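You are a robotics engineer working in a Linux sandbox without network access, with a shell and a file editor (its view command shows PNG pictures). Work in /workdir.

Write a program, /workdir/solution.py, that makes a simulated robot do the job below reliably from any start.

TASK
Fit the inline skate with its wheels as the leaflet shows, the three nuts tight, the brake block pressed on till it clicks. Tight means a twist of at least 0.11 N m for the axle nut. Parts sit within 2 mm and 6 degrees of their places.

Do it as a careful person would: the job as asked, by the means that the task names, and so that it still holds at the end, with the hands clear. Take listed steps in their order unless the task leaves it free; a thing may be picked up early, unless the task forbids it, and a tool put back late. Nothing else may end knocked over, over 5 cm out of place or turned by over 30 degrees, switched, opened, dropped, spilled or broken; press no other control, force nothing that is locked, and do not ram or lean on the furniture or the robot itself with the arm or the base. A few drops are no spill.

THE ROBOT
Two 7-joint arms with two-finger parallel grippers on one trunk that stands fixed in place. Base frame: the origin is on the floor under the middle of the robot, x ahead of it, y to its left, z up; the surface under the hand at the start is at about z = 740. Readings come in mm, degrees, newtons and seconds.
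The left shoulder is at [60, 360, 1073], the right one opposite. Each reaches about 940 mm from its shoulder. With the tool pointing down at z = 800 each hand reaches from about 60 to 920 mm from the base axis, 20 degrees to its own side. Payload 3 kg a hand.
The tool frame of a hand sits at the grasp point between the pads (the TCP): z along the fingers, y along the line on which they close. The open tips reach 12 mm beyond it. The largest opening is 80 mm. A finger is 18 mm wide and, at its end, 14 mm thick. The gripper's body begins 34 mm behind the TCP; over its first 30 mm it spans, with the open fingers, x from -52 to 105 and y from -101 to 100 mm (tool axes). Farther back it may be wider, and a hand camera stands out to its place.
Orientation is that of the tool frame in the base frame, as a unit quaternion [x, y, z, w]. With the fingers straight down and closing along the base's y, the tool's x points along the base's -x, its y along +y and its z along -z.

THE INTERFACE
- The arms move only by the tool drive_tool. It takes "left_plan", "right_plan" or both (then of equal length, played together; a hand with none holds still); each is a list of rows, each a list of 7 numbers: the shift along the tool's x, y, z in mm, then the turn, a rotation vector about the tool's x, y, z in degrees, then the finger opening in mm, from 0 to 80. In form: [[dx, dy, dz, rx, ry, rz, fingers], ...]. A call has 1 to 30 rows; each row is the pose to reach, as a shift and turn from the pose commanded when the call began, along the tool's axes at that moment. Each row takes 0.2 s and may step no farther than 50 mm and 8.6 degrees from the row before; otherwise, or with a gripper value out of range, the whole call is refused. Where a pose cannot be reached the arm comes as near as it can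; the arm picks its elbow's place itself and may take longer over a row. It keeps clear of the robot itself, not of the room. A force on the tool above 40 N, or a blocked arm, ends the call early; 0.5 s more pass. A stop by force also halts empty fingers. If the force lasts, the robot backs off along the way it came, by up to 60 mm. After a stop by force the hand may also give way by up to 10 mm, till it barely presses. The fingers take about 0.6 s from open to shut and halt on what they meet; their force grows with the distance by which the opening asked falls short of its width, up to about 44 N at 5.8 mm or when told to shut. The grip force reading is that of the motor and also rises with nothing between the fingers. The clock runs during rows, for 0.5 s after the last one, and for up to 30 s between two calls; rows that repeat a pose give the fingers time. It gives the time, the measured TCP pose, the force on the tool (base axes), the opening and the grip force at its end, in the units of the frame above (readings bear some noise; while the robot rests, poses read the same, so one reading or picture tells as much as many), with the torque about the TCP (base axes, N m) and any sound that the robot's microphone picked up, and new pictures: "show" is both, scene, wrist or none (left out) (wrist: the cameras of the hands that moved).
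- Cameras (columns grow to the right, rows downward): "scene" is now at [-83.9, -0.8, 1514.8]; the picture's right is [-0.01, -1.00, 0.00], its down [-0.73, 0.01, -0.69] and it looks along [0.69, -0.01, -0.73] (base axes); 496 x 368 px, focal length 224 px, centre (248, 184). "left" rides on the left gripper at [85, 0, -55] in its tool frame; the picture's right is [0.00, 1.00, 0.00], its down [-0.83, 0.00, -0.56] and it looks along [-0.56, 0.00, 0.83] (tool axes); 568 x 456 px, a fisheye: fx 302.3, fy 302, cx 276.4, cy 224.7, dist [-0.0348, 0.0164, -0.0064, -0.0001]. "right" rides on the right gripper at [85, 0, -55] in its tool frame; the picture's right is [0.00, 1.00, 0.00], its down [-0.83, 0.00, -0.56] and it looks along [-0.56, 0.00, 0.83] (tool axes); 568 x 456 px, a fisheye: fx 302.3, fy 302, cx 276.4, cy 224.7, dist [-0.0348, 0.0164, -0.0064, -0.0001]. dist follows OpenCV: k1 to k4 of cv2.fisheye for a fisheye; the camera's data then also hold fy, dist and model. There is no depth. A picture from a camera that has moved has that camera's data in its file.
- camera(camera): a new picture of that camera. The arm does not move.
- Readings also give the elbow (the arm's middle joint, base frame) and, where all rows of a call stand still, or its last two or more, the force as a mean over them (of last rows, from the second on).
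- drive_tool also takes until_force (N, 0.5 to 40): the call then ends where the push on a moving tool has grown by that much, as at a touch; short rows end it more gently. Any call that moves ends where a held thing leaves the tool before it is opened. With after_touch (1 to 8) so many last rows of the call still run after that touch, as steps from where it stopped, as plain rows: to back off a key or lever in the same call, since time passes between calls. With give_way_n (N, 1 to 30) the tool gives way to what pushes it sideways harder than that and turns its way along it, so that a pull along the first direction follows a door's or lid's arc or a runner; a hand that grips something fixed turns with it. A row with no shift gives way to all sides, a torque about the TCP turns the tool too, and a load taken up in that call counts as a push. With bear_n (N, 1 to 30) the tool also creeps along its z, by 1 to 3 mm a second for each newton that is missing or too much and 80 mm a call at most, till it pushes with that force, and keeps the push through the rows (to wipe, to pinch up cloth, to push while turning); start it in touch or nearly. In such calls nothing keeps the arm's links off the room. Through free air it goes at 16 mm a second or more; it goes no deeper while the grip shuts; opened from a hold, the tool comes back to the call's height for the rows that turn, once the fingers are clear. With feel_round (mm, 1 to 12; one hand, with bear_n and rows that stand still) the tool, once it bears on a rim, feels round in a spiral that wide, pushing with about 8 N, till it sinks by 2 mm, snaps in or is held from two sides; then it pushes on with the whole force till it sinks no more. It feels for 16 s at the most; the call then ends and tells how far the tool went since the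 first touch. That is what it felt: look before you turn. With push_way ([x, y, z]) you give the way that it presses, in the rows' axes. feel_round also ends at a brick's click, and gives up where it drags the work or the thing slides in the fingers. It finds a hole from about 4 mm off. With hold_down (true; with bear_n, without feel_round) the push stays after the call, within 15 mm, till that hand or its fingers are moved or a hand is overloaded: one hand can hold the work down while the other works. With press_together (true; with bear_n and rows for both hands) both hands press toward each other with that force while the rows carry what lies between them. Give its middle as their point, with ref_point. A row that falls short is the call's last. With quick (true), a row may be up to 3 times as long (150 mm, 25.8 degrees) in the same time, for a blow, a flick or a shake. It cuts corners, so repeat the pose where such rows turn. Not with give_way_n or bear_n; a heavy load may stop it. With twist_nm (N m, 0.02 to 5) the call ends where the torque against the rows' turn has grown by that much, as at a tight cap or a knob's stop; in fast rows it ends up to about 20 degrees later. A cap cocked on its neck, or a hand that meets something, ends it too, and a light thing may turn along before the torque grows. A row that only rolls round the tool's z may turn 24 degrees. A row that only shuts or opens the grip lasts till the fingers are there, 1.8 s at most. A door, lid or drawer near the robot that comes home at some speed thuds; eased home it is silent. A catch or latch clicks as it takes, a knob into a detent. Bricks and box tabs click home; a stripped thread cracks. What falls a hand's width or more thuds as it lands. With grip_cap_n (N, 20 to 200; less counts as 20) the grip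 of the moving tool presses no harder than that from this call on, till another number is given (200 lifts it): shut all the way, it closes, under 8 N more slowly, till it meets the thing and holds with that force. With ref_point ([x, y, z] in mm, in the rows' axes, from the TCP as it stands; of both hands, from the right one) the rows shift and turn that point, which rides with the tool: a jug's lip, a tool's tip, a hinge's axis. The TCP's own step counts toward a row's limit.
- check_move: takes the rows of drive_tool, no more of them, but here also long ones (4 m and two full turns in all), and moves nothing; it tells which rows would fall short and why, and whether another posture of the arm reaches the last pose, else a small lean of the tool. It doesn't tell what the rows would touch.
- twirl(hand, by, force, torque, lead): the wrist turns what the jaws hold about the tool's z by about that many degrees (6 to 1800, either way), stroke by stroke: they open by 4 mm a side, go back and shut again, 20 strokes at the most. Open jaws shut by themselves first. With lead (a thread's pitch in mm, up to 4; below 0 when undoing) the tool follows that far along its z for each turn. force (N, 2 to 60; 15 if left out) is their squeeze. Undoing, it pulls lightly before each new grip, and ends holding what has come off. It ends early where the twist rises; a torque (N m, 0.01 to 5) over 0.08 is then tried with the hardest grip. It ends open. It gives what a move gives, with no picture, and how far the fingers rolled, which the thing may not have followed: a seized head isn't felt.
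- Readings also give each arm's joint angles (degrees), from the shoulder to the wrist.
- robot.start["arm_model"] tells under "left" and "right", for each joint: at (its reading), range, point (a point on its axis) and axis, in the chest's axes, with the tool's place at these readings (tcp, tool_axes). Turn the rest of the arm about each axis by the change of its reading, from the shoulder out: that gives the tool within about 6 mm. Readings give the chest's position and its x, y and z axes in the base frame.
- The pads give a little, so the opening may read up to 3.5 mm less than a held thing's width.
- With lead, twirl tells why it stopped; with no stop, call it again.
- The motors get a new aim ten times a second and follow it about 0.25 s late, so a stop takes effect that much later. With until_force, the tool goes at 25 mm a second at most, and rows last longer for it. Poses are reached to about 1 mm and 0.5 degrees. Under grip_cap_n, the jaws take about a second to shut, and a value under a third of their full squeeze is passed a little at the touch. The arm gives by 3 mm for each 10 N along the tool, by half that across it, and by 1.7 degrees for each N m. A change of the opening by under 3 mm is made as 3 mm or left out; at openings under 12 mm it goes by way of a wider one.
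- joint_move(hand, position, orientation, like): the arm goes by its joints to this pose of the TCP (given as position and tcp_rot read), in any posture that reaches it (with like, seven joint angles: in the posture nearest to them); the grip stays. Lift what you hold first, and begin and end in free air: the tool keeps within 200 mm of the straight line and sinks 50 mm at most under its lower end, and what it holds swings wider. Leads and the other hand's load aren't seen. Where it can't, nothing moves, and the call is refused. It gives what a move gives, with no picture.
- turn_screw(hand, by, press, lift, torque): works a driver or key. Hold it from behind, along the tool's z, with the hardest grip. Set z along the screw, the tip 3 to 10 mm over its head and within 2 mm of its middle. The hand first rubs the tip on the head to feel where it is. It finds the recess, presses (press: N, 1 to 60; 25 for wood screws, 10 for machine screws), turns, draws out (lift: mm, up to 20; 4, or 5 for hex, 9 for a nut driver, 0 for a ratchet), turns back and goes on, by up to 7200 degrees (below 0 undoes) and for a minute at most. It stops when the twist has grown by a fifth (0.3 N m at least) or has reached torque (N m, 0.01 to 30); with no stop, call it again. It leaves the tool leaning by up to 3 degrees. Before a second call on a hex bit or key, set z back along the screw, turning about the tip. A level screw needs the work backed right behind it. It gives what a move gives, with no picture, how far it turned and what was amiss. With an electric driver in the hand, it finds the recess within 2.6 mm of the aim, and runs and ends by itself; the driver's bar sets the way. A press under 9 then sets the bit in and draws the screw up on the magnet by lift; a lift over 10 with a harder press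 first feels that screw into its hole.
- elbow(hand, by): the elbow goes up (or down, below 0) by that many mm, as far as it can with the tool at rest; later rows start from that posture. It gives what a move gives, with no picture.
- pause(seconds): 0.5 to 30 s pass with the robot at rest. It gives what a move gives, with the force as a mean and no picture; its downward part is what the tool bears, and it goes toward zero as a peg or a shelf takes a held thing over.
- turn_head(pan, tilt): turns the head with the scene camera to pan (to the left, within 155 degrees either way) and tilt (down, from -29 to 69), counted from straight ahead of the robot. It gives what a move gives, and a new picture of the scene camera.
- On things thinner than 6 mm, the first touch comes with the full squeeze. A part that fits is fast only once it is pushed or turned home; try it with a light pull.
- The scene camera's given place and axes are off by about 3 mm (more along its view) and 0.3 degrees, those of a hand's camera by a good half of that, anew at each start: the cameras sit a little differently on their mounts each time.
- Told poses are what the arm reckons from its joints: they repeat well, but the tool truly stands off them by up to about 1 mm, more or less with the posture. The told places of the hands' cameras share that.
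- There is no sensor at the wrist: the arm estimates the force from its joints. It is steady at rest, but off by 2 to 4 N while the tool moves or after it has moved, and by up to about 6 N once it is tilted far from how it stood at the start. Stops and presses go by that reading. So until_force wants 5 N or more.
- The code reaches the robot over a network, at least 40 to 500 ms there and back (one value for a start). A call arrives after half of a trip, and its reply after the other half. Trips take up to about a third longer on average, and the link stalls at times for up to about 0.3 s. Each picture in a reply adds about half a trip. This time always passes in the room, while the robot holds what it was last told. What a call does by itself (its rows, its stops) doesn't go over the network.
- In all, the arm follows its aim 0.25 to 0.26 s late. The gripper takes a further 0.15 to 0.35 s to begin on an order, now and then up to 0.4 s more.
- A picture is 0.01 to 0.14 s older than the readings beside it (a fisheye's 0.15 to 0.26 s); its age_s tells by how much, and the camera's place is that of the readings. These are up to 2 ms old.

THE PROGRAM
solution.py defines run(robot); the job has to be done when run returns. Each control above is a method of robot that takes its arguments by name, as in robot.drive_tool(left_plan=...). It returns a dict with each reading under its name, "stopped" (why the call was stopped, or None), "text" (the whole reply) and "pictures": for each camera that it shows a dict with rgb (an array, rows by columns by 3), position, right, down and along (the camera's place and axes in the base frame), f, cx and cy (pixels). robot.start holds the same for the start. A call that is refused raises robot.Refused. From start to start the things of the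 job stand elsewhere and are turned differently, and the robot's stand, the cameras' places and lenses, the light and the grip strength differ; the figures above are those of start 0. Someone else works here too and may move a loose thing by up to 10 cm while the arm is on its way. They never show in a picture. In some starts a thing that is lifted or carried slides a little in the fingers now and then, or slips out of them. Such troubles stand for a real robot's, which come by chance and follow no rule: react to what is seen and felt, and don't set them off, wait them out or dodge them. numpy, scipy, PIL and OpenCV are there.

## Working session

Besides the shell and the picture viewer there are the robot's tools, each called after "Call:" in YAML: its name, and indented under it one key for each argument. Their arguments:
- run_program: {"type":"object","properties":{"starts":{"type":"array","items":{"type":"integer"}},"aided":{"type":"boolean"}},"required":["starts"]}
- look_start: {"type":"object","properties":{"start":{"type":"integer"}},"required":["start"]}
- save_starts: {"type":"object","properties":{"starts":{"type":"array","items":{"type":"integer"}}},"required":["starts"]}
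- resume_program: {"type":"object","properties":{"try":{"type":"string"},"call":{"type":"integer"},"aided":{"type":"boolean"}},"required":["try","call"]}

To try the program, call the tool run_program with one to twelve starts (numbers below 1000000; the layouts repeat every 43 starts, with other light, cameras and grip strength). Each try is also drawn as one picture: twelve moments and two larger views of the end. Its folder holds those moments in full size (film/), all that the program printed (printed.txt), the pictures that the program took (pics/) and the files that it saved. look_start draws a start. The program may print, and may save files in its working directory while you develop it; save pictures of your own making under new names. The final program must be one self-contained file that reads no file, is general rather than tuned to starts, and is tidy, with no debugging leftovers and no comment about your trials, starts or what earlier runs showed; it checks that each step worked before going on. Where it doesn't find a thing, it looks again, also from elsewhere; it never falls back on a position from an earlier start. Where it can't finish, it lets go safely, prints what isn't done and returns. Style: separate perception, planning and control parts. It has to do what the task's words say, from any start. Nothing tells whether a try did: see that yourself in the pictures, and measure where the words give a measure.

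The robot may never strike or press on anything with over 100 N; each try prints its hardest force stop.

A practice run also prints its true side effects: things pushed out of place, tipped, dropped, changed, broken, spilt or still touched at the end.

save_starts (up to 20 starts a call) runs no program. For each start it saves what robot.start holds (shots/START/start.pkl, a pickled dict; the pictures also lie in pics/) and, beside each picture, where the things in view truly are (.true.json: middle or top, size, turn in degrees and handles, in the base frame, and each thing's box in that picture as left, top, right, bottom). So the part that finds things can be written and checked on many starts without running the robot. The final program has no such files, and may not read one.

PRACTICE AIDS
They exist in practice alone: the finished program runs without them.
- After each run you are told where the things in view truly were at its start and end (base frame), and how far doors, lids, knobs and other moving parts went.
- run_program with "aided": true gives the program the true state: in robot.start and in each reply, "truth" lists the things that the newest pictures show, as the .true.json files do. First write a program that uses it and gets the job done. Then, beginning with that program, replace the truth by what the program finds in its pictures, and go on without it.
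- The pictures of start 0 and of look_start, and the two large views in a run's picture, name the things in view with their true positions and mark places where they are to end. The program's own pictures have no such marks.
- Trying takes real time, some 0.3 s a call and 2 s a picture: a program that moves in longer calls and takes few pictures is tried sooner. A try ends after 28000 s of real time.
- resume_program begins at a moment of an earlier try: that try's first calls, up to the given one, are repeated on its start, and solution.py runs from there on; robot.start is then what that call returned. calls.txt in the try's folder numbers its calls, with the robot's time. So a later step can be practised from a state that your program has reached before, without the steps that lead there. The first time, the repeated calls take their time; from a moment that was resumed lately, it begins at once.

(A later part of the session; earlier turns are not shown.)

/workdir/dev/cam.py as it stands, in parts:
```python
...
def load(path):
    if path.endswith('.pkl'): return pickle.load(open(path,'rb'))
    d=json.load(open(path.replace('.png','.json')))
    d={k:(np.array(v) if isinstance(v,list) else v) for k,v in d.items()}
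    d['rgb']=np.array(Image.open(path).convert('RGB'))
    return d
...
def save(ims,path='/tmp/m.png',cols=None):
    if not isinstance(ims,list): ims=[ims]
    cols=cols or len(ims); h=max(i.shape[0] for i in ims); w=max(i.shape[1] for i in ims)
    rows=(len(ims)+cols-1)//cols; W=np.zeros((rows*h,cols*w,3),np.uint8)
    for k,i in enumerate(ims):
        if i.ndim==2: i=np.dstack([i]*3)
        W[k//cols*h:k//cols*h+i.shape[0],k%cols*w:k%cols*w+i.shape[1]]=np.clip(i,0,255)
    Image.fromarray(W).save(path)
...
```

```bash
cd /workdir && cat src/g_control.py; cat dev/build.sh; ls dev; grep -n "" runs/045_start33/calls.txt | sed -n '470,535p' | cut -c1-60 | awk '{printf "%s | ", $0} END {print ""}'
```

```text
# ---------------------------------------------------------------------------------------------
# Control
# ---------------------------------------------------------------------------------------------

ROWS_PER_CALL = 30
LANDING_STEP = 13.0         # a way down ends in rows no longer than this
TOUCH_FORCE, DRAG_FORCE, PROD_FORCE = 5.0, 9.0, 30.0
GIVE_WAY_FORCE, RESTING_FORCE, BLOCKED_FORCE = 3.0, 4.0, 8.5
ARM_GIVE = 18.0             # how far the arm yields under the force of a prod
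STROKE, BACK_OFF = 220.0, 100.0     # how far one grip turns a nut on, and how far it is eased to feel it seat again
TWIRL_YAW = 50.0            # from here either wrist has room to turn clockwise
ELBOW_SWING = 22.0          # beyond this the shoulder soon runs out of travel


class Interrupted(Exception):
    """A move was stopped by something in the way, or the hand lost what it held."""


class Arm:
    """One arm. It keeps the pose that it was last told, from which all rows are counted."""

    def __init__(self, robot, side):
        self.robot, self.side = robot, side
        self.mount, self.load, self.clicked = CAMERA_MOUNT, None, False
        self.read(robot.start)
        self.aim, self.opening = self.tool, WIDEST

    def read(self, reply):
        self.tool = Pose(np.array(reply[f'{self.side}_position'], float),
                         Rotation.from_quat(reply[f'{self.side}_tcp_rot']))
        self.width = reply[f'{self.side}_grip_width']
        self.force = np.linalg.norm(reply[f'{self.side}_ft_force'])
        self.elbow = np.array(reply[f'{self.side}_elbow'], float)
        self.clicked |= any(sound in str(reply.get('heard')) for sound in ('click', 'snap'))

    @property
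    def height(self):
        return self.tool.position[2]

    @property
    def load_pose(self):
        return self.tool.compose(self.load.pose)

    def play(self, stages, **options):
        """Runs through pairs of a pose and an opening. Tells whether it ended on an awaited touch."""
        for first in range(0, len(stages), ROWS_PER_CALL):
            part = stages[first:first + ROWS_PER_CALL]
            steps = [(self.aim.relative(pose), opening) for pose, opening in part]
            rows = [[*step.position.tolist(), *step.rotation.as_rotvec(degrees=True).tolist(), float(opening)]
                    for step, opening in steps]
            reply = self.robot.drive_tool(**{f'{self.side}_plan': rows}, **options)
            self.read(reply)
            self.aim, self.opening = part[-1]
            stopped = reply['stopped'] or ''
            touched = 'until_force' in options and 'the force on the tool' in stopped
            if touched and 'passed its limit' not in stopped:
                self.aim = min((pose for pose, _ in part), key=lambda pose: abs(pose.position[2] - self.height))
                self.aim = self.aim.raised_to(self.height)
            elif stopped or 'bear_n' in options:
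                self.aim = self.tool
            if self.load and ('left the tool' in stopped or self.width < self.load.width - 6):
                lost, self.load = self.load, None
                raise Interrupted(f'the {lost.kind.name} slipped out of the {self.side} hand')
            if touched:
                return True
            if stopped:
                raise Interrupted(f'the {self.side} arm was stopped: {stopped}')
        return False

    def move(self, *waypoints, opening=None, step=45.0):
        """Goes through some poses and comes to rest at the last."""
        poses = [self.aim]
        for waypoint in waypoints:
            if not np.allclose(waypoint.position, poses[-1].position) or waypoint.rotation is not poses[-1].rotation:
                poses += between(poses[-1], waypoint, step, 8.0)
        if len(poses) > 1 and poses[-2].position[2] - poses[-1].position[2] > LANDING_STEP:
            poses[-1:] = between(poses[-2], poses[-1], LANDING_STEP, 8.0)
        opening = self.opening if opening is None else opening
        self.play([(pose, opening) for pose in poses[1:] + poses[-1:]])
        if np.linalg.norm(self.aim.position - self.tool.position) > 1.8:
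            if self.force > BLOCKED_FORCE:
                raise Interrupted(f'the {self.side} hand met something in its way')
            self.aim = self.tool

    def settle(self, goal, within=0.35):
        """Goes to a pose, then corrects its aim until the tool reads as standing there."""
        self.move(goal)
        for _ in range(4):
            if not self.tool.is_near(goal, 1.0 if self.force > BLOCKED_FORCE else 8.0, 5.0):
                raise Interrupted(f'the {self.side} arm does not get to its place')
            miss = goal.position - self.tool.position
            twist = (goal.rotation * self.tool.rotation.inv()).as_rotvec(degrees=True)
            if np.hypot(*miss[:2]) < within and abs(miss[2]) < 1.0 and np.all(np.abs(twist) < within * vec(2, 2, 1.2)):
                return
            aim = nudged(self.aim, 0.8 * np.concatenate([miss, twist]))
            aside = nudged(aim, np.array([2.0, 2.0, 0.0, 0.0, 0.0, 1.2]))     # small steps are swallowed
            self.play([(pose, self.opening) for pose in (aside, aim, aim)])

    def raise_elbow(self):
        """Brings the elbow back up if it has wandered out to the side."""
        if elbow_swing(self.side, self.tool, self.elbow) > ELBOW_SWING:
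            self.read(self.robot.elbow(hand=self.side, by=300))
            self.aim = self.tool

    def rise(self, by, step=45.0):
        """Goes straight up, until the tool reads as having got there."""
        height = self.height + by
        for _ in range(3):
            self.move(self.aim.raised_to(height), step=step)
            if self.height > height - 2:
                return

    def lower(self, slowly, then=0.0, axis=UP):
        """Goes down along an axis, first slowly and then faster, until it touches something."""
        halfway, end = self.aim.shifted(-slowly * axis), self.aim.shifted(-(slowly + then) * axis)
        poses = between(self.aim, halfway, 2.0, 8.0) if slowly > 0 else []
        poses += between(halfway, end, 5.0, 8.0) if then > 0 else []
        return self.play([(pose, self.opening) for pose in poses + [end]], until_force=TOUCH_FORCE)

    def feel(self, depth):
        """Goes down until two touches agree. Tells whether it then rests on something."""
        lowest, last = self.height - depth, np.inf
        for _ in range(6):
            if self.height < lowest + 1 or not self.lower(self.height - lowest):
                break
            if abs(self.height - last) < 0.7:
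                return True
            last = self.height
            self.rise(4.0)
        return False

    def prod(self, by, axis):
        """Pushes firmly down an axis, onto something that is expected to stop within so many mm."""
        stop, end = self.aim.shifted(-by * axis), self.aim.shifted(-(by + ARM_GIVE) * axis)
        poses = between(self.aim, stop, max(by / 10, 2.0), 8.0) + between(stop, end, 1.05, 8.0)
        self.play([(pose, self.opening) for pose in poses + [end]], until_force=PROD_FORCE)

    def bear(self, force, done):
        """Pushes down, giving way sideways, until done or until the tool sinks no more, then eases off."""
        for _ in range(6):
            before = self.height
            self.play([(self.aim, self.opening)] * 8, bear_n=force, give_way_n=GIVE_WAY_FORCE)
            if done() or before - self.height < 0.5:
                break
        self.play([(self.aim, self.opening)] * 5, bear_n=RESTING_FORCE, give_way_n=GIVE_WAY_FORCE)

    def set_fingers(self, opening):
        self.play([(self.aim, opening)] * 2)

    def release(self, gap=5.0):
        load, self.load = self.load, None
        self.set_fingers(load.kind.width + gap)

    def look(self):
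        picture = self.robot.camera(camera=self.side)['pictures'][self.side]
        return View(picture, self.tool, self.width, self.mount)

    def drag(self, shift):
        """Slides what lies under the fingertips along, bearing down on it."""
        poses = between(self.aim, self.aim.shifted(shift), 8.0, 8.0)
        self.play([(pose, self.opening) for pose in [self.aim] * 4 + poses + poses[-1:]],
                  bear_n=DRAG_FORCE, push_way=self.aim.rotation.inv().apply(-UP).tolist())

    def stroke(self, opening, by=STROKE):
        """Takes a new grip on a nut and turns it clockwise by one stroke, following its thread."""
        here = self.aim
        start = Pose(here.position, turn('z', EASY_YAW[self.side] + by / 2 - heading_of(here.rotation)) * here.rotation)
        end = Pose(here.position - UP * THREAD_PITCH * by / 360, turn('z', -by) * start.rotation)
        self.play([(pose, opening) for pose in [here] + between(here, start, 5.0, 22.0) + [start]]
                  + [(pose, 0.0) for pose in [start, start] + between(start, end, 5.0, 22.0)])

    def twirl(self, by):
        """Turns a nut on clockwise. Tells whether it reached the tightening torque."""
        reply = self.robot.twirl(hand=self.side, by=by, force=15, torque=TIGHTENING_TORQUE, lead=THREAD_PITCH)
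        self.read(reply)
        self.aim, self.opening = self.tool, self.width
        return 'torque asked for' in (reply['stopped'] or '')
#!/bin/bash
# build.sh [hooks...]: writes solution.py, with dev hooks appended if named
cd /workdir/src; cat a_head.py b_model.py c_view.py d_cal.py e_detect.py f_plan.py g_control.py h_job.py > /workdir/dev/clean.py
cp /workdir/dev/clean.py /workdir/solution.py
for h in "$@"; do cat /workdir/dev/$h.py >> /workdir/solution.py; done
python3 -m py_compile /workdir/solution.py && wc -l /workdir/solution.py
ba0.py
base.py
build.sh
cam.py
clean.py
clean_041.py
clean_045.py
collect.py
cover.py
diagA.py
drop.py
drop2.py
drop3.py
drops.py
exp.py
fit0.py
full.sh
g0.py
geo.py
last.sh
lib.py
lint.py
mounts.pkl
posts.py
redetect.py
seg.sh
src_035
src_037
src_039
src_041
src_042
src_045
stop1.py
stop2.py
stop3.py
sub.py
sum.sh
trace.py
470:470 751.0 s drive_tool | 471:471 752.1 s drive_tool | 472:472 753.5 s drive_tool | 473:473 758.0 s drive_tool | 474:474 761.7 s drive_tool | 475:475 762.0 s camera | 476:476 763.6 s drive_tool | 477:477 763.8 s camera | 478:478 766.7 s drive_tool | 479:479 767.9 s drive_tool | 480:480 770.6 s drive_tool | 481:481 772.4 s drive_tool | 482:482 774.1 s drive_tool | 483:483 774.3 s camera | 484:484 776.5 s drive_tool | 485:485 776.7 s camera | 486:486 778.3 s drive_tool | 487:487 778.5 s camera | 488:488 780.1 s drive_tool | 489:489 780.3 s camera | 490:490 782.2 s drive_tool | 491:491 784.0 s drive_tool | 492:492 785.7 s drive_tool | 493:493 785.9 s camera | 494:494 787.4 s drive_tool | 495:495 788.5 s drive_tool | 496:496 789.6 s drive_tool | 497:497 794.1 s drive_tool | 498:498 794.3 s camera | 499:499 795.9 s drive_tool | 500:500 796.1 s camera | 501:501 797.7 s drive_tool | 502:502 798.0 s camera | 503:503 799.7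 s drive_tool | 504:504 799.9 s camera | 505:505 801.5 s drive_tool | 506:506 801.8 s camera | 507:507 803.6 s drive_tool | 508:508 803.8 s camera | 509:509 809.1 s drive_tool | 510:510 809.4 s camera | 511:511 811.2 s drive_tool | 512:512 811.4 s camera | 513:513 813.4 s drive_tool | 514:514 813.6 s camera | 515:515 815.5 s drive_tool | 516:516 815.7 s camera | 517:517 821.8 s drive_tool | 518:518 822.0 s camera | 519:519 823.6 s drive_tool | 520:520 823.8 s camera | 521:521 825.8 s drive_tool | 522:522 826.0 s camera | 523:523 827.8 s drive_tool | 524:524 828.0 s camera | 525:525 830.0 s drive_tool | 526:526 830.2 s camera | 527:527 832.2 s drive_tool | 528:528 832.5 s camera | 529:529 840.4 s drive_tool | 530:530 843.0 s drive_tool | 531:531 843.1 s camera | 532:532 845.0 s drive_tool | 533:533 845.2 s camera | 534:534 847.2 s drive_tool | 535:535 847.4 s camera | 
```

```bash
cd /workdir && ls runs/045_start33/pics | grep png | sed -n '100,150p' | tr '\n' ' '; python3 - <<'E'
from PIL import Image
import glob
fs=[f for f in sorted(glob.glob('runs/045_start33/pics/*.png')) if 486<=int(f.split('/')[-1][:3])<=508]
print(fs)
ims=[Image.open(f) for f in fs][-9:]
W,H=568,456
o=Image.new('RGB',(W*3,H*3))
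for i,m in enumerate(ims): o.paste(m,((i%3)*W,(i//3)*H))
o.save('/tmp/m33.png')
E
```

```text
503_left.png 509_left.png 526_right.png 528_right.png 535_right.png 537_right.png 539_right.png 541_right.png 545_right.png 550_right.png 552_right.png 554_right.png 556_right.png 558_right.png 560_right.png 562_right.png 564_right.png 567_right.png 569_right.png 571_right.png 573_right.png 575_right.png 577_right.png 579_right.png 581_right.png 584_left.png 586_left.png 588_left.png 590_left.png 592_left.png 595_left.png 597_left.png 599_left.png 601_left.png 603_left.png 606_right.png 608_right.png 610_right.png 612_right.png 614_right.png 616_right.png 618_right.png 620_right.png 622_right.png 624_right.png 628_left.png 630_left.png 632_left.png 634_left.png 636_left.png 638_left.png ['runs/045_start33/pics/497_left.png', 'runs/045_start33/pics/499_left.png', 'runs/045_start33/pics/501_left.png', 'runs/045_start33/pics/503_left.png']
```

View /tmp/m33.png

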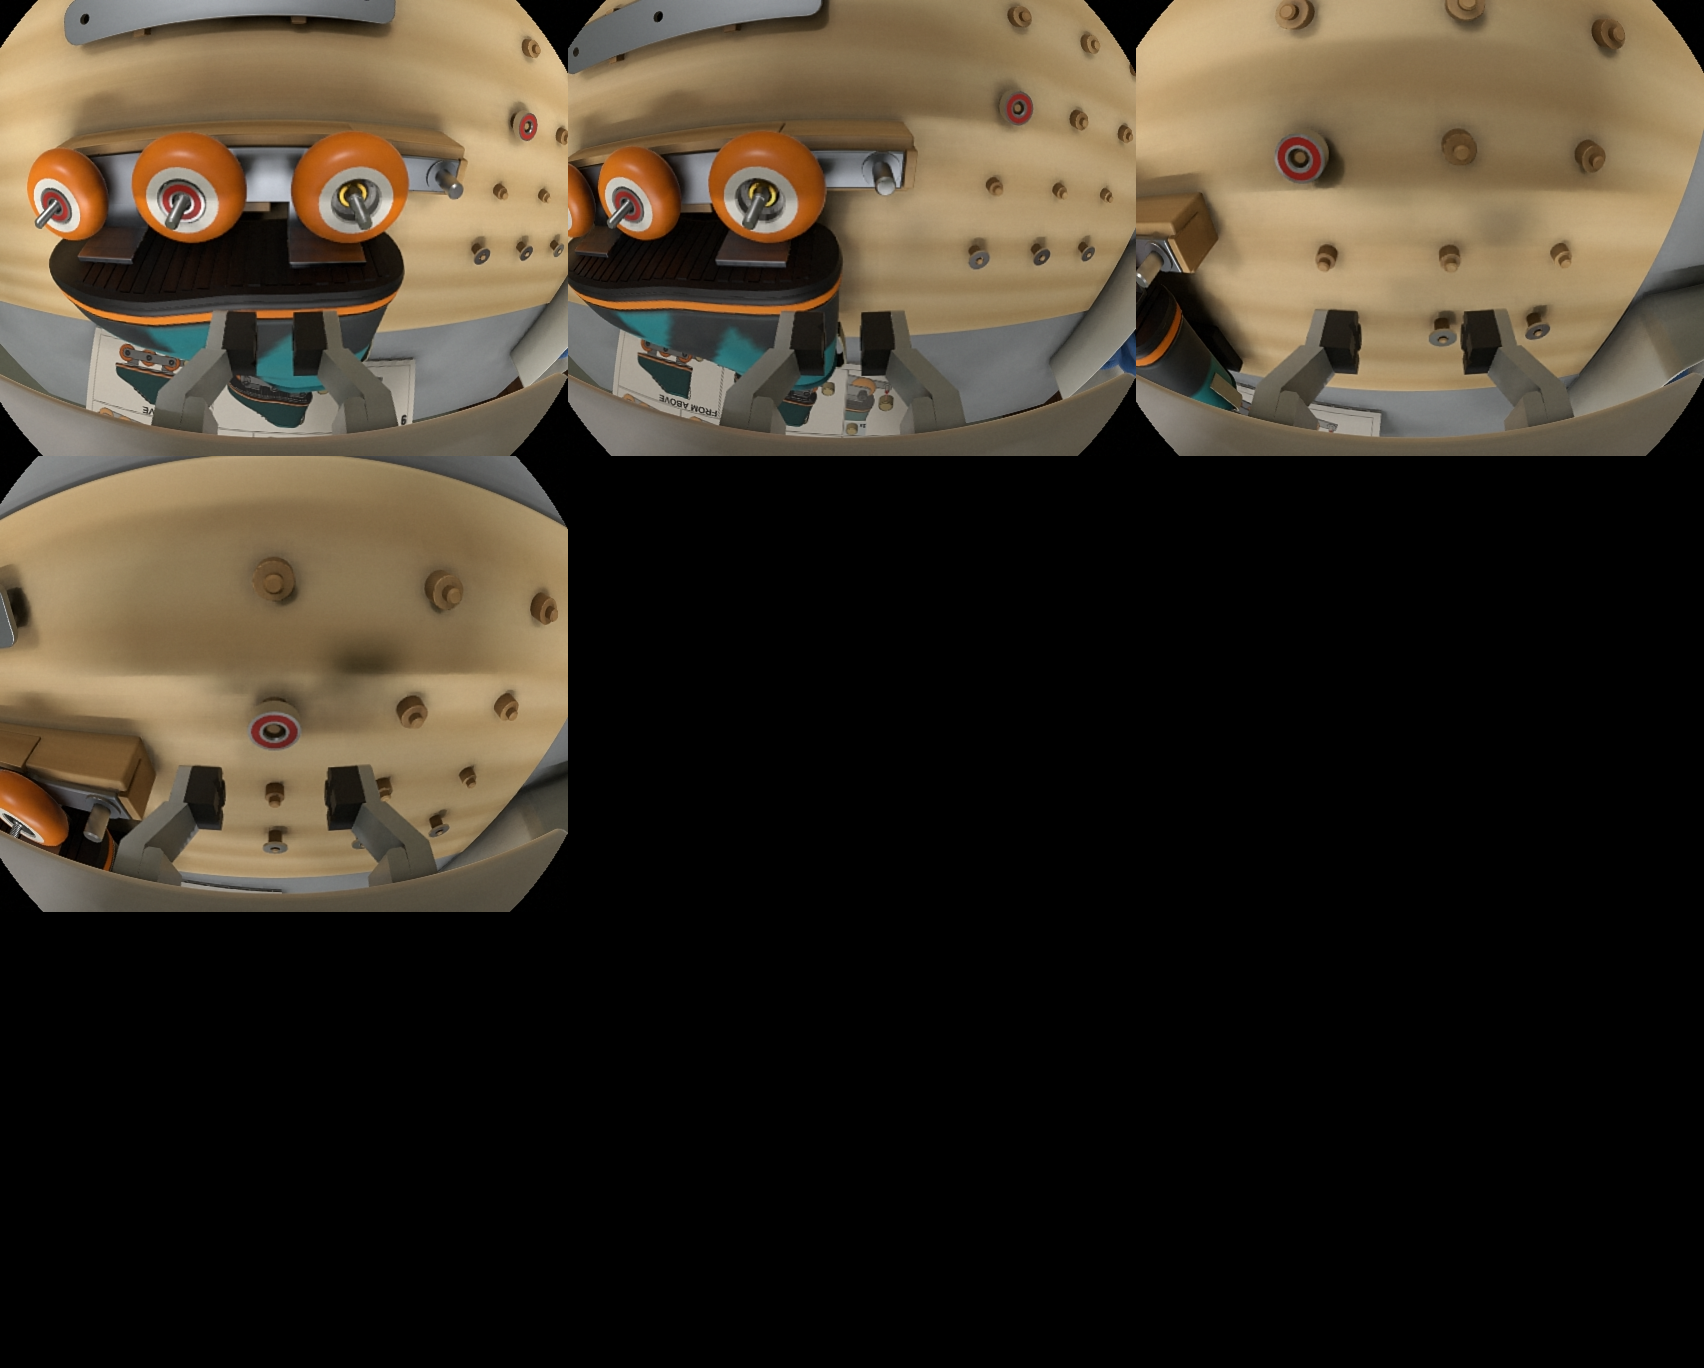

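```bash
cd /workdir && python3 - <<'E'
from PIL import Image
import glob, json
ns=[535,537,539,541,545,550,552,554,556]
W,H=568,456
o=Image.new('RGB',(W*3,H*3))
for i,n in enumerate(ns):
    o.paste(Image.open(f'runs/045_start33/pics/{n}_right.png'),((i%3)*W,(i//3)*H))
    j=json.load(open(f'runs/045_start33/pics/{n}_right.json')); print(n, j.get('position'), j.get('t'))
o.resize((W*3*4//5,H*3*4//5)).save('/tmp/m33.png')
E
```

```text
535 [487.5, -99.8, 867.2] None
537 [545.5, -141.1, 934.4] None
539 [544.9, -86.1, 934.3] None
541 [544.9, -30.9, 934.4] None
545 [590.1, -110.0, 926.5] None
550 [532.3, -88.3, 934.0] None
552 [531.9, -12.5, 934.0] None
554 [562.2, -50.5, 938.9] None
556 [519.0, -25.4, 977.1] None
```

View /tmp/m33.png

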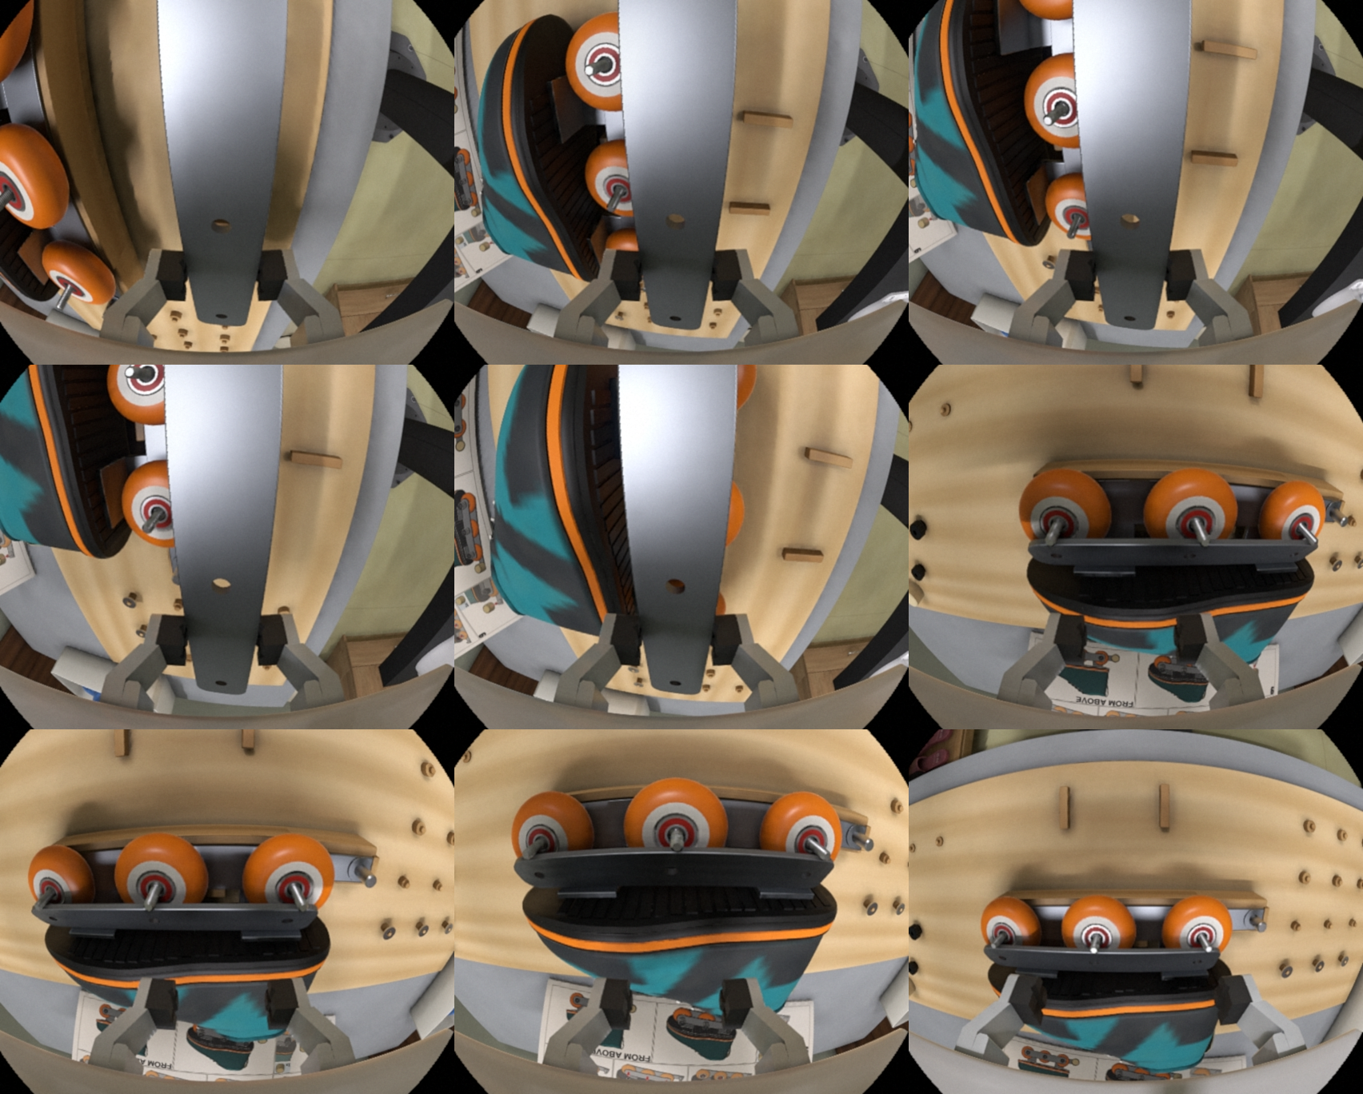

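```bash
cd /workdir && for s in 32 34 35 36 37 38 39 40 41 42 488; do echo "$s: $(cat runs/045_start$s/printed.txt | tr '\n' '|')"; done; for s in 34 35 488; do ls runs/045_start$s/pics | grep png | tail -30 | tr '\n' ' '; echo; done
```

```text
32: The skate is fitted.|
34: The skate is fitted.|
35: The skate is fitted.|
36: The skate is fitted.|
37: The skate is fitted.|
38: The skate is fitted.|
39: The skate is fitted.|
40: The skate is fitted.|
41: The skate is fitted.|
42: The skate is fitted.|
488: Trying again, as the spacer slipped out of the left hand|The skate is fitted.|
571_left.png 582_right.png 584_right.png 586_right.png 588_right.png 595_right.png 608_right.png 610_right.png 653_right.png 655_right.png 657_right.png 659_right.png 661_right.png 663_right.png 665_right.png 667_right.png 669_right.png 675_right.png 713_right.png 715_right.png 717_right.png 719_right.png 725_right.png 758_right.png 760_right.png 763_right.png 765_right.png 773_right.png 783_right.png 785_right.png 
506_left.png 508_left.png 510_left.png 513_left.png 519_left.png 536_left.png 538_left.png 540_left.png 542_left.png 549_left.png 570_right.png 572_right.png 574_right.png 576_right.png 584_right.png 625_right.png 627_right.png 629_right.png 631_right.png 641_right.png 674_right.png 676_right.png 678_right.png 681_right.png 688_right.png 731_right.png 733_right.png 736_right.png 738_right.png 745_right.png 
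600_left.png 609_left.png 630_right.png 632_right.png 634_right.png 636_right.png 646_right.png 680_right.png 683_right.png 685_right.png 687_right.png 696_right.png 729_right.png 731_right.png 733_right.png 735_right.png 737_right.png 740_right.png 749_right.png 756_right.png 758_right.png 767_right.png 773_right.png 775_right.png 786_right.png 822_right.png 824_right.png 827_right.png 829_right.png 840_right.png 
```

```bash
cd /workdir && python3 - <<'E'
from PIL import Image
sel=[(34,653),(34,655),(34,758),(35,625),(35,627),(35,674),(488,680),(488,683),(488,729)]
W,H=568,456
o=Image.new('RGB',(560*3,260*3))
for i,(s,n) in enumerate(sel):
    im=Image.open(f'runs/045_start{s}/pics/{n}_right.png').crop((60,110,480,305)).resize((560,260),Image.LANCZOS)
    o.paste(im,((i%3)*560,(i//3)*260))
o.save('/tmp/w.png')
E
```

```text
(no output)
```

View /tmp/w.png

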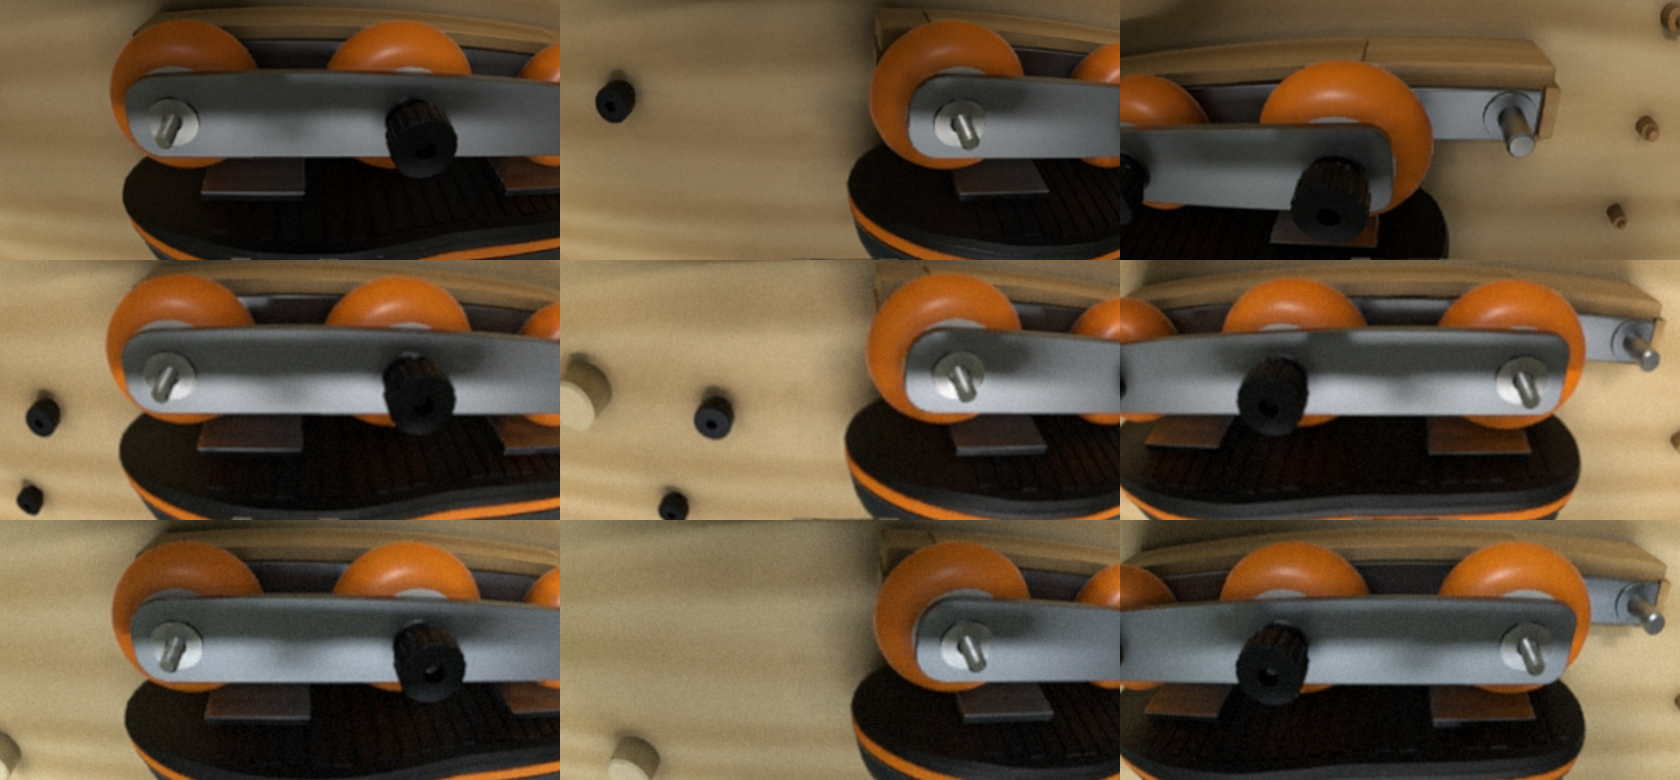

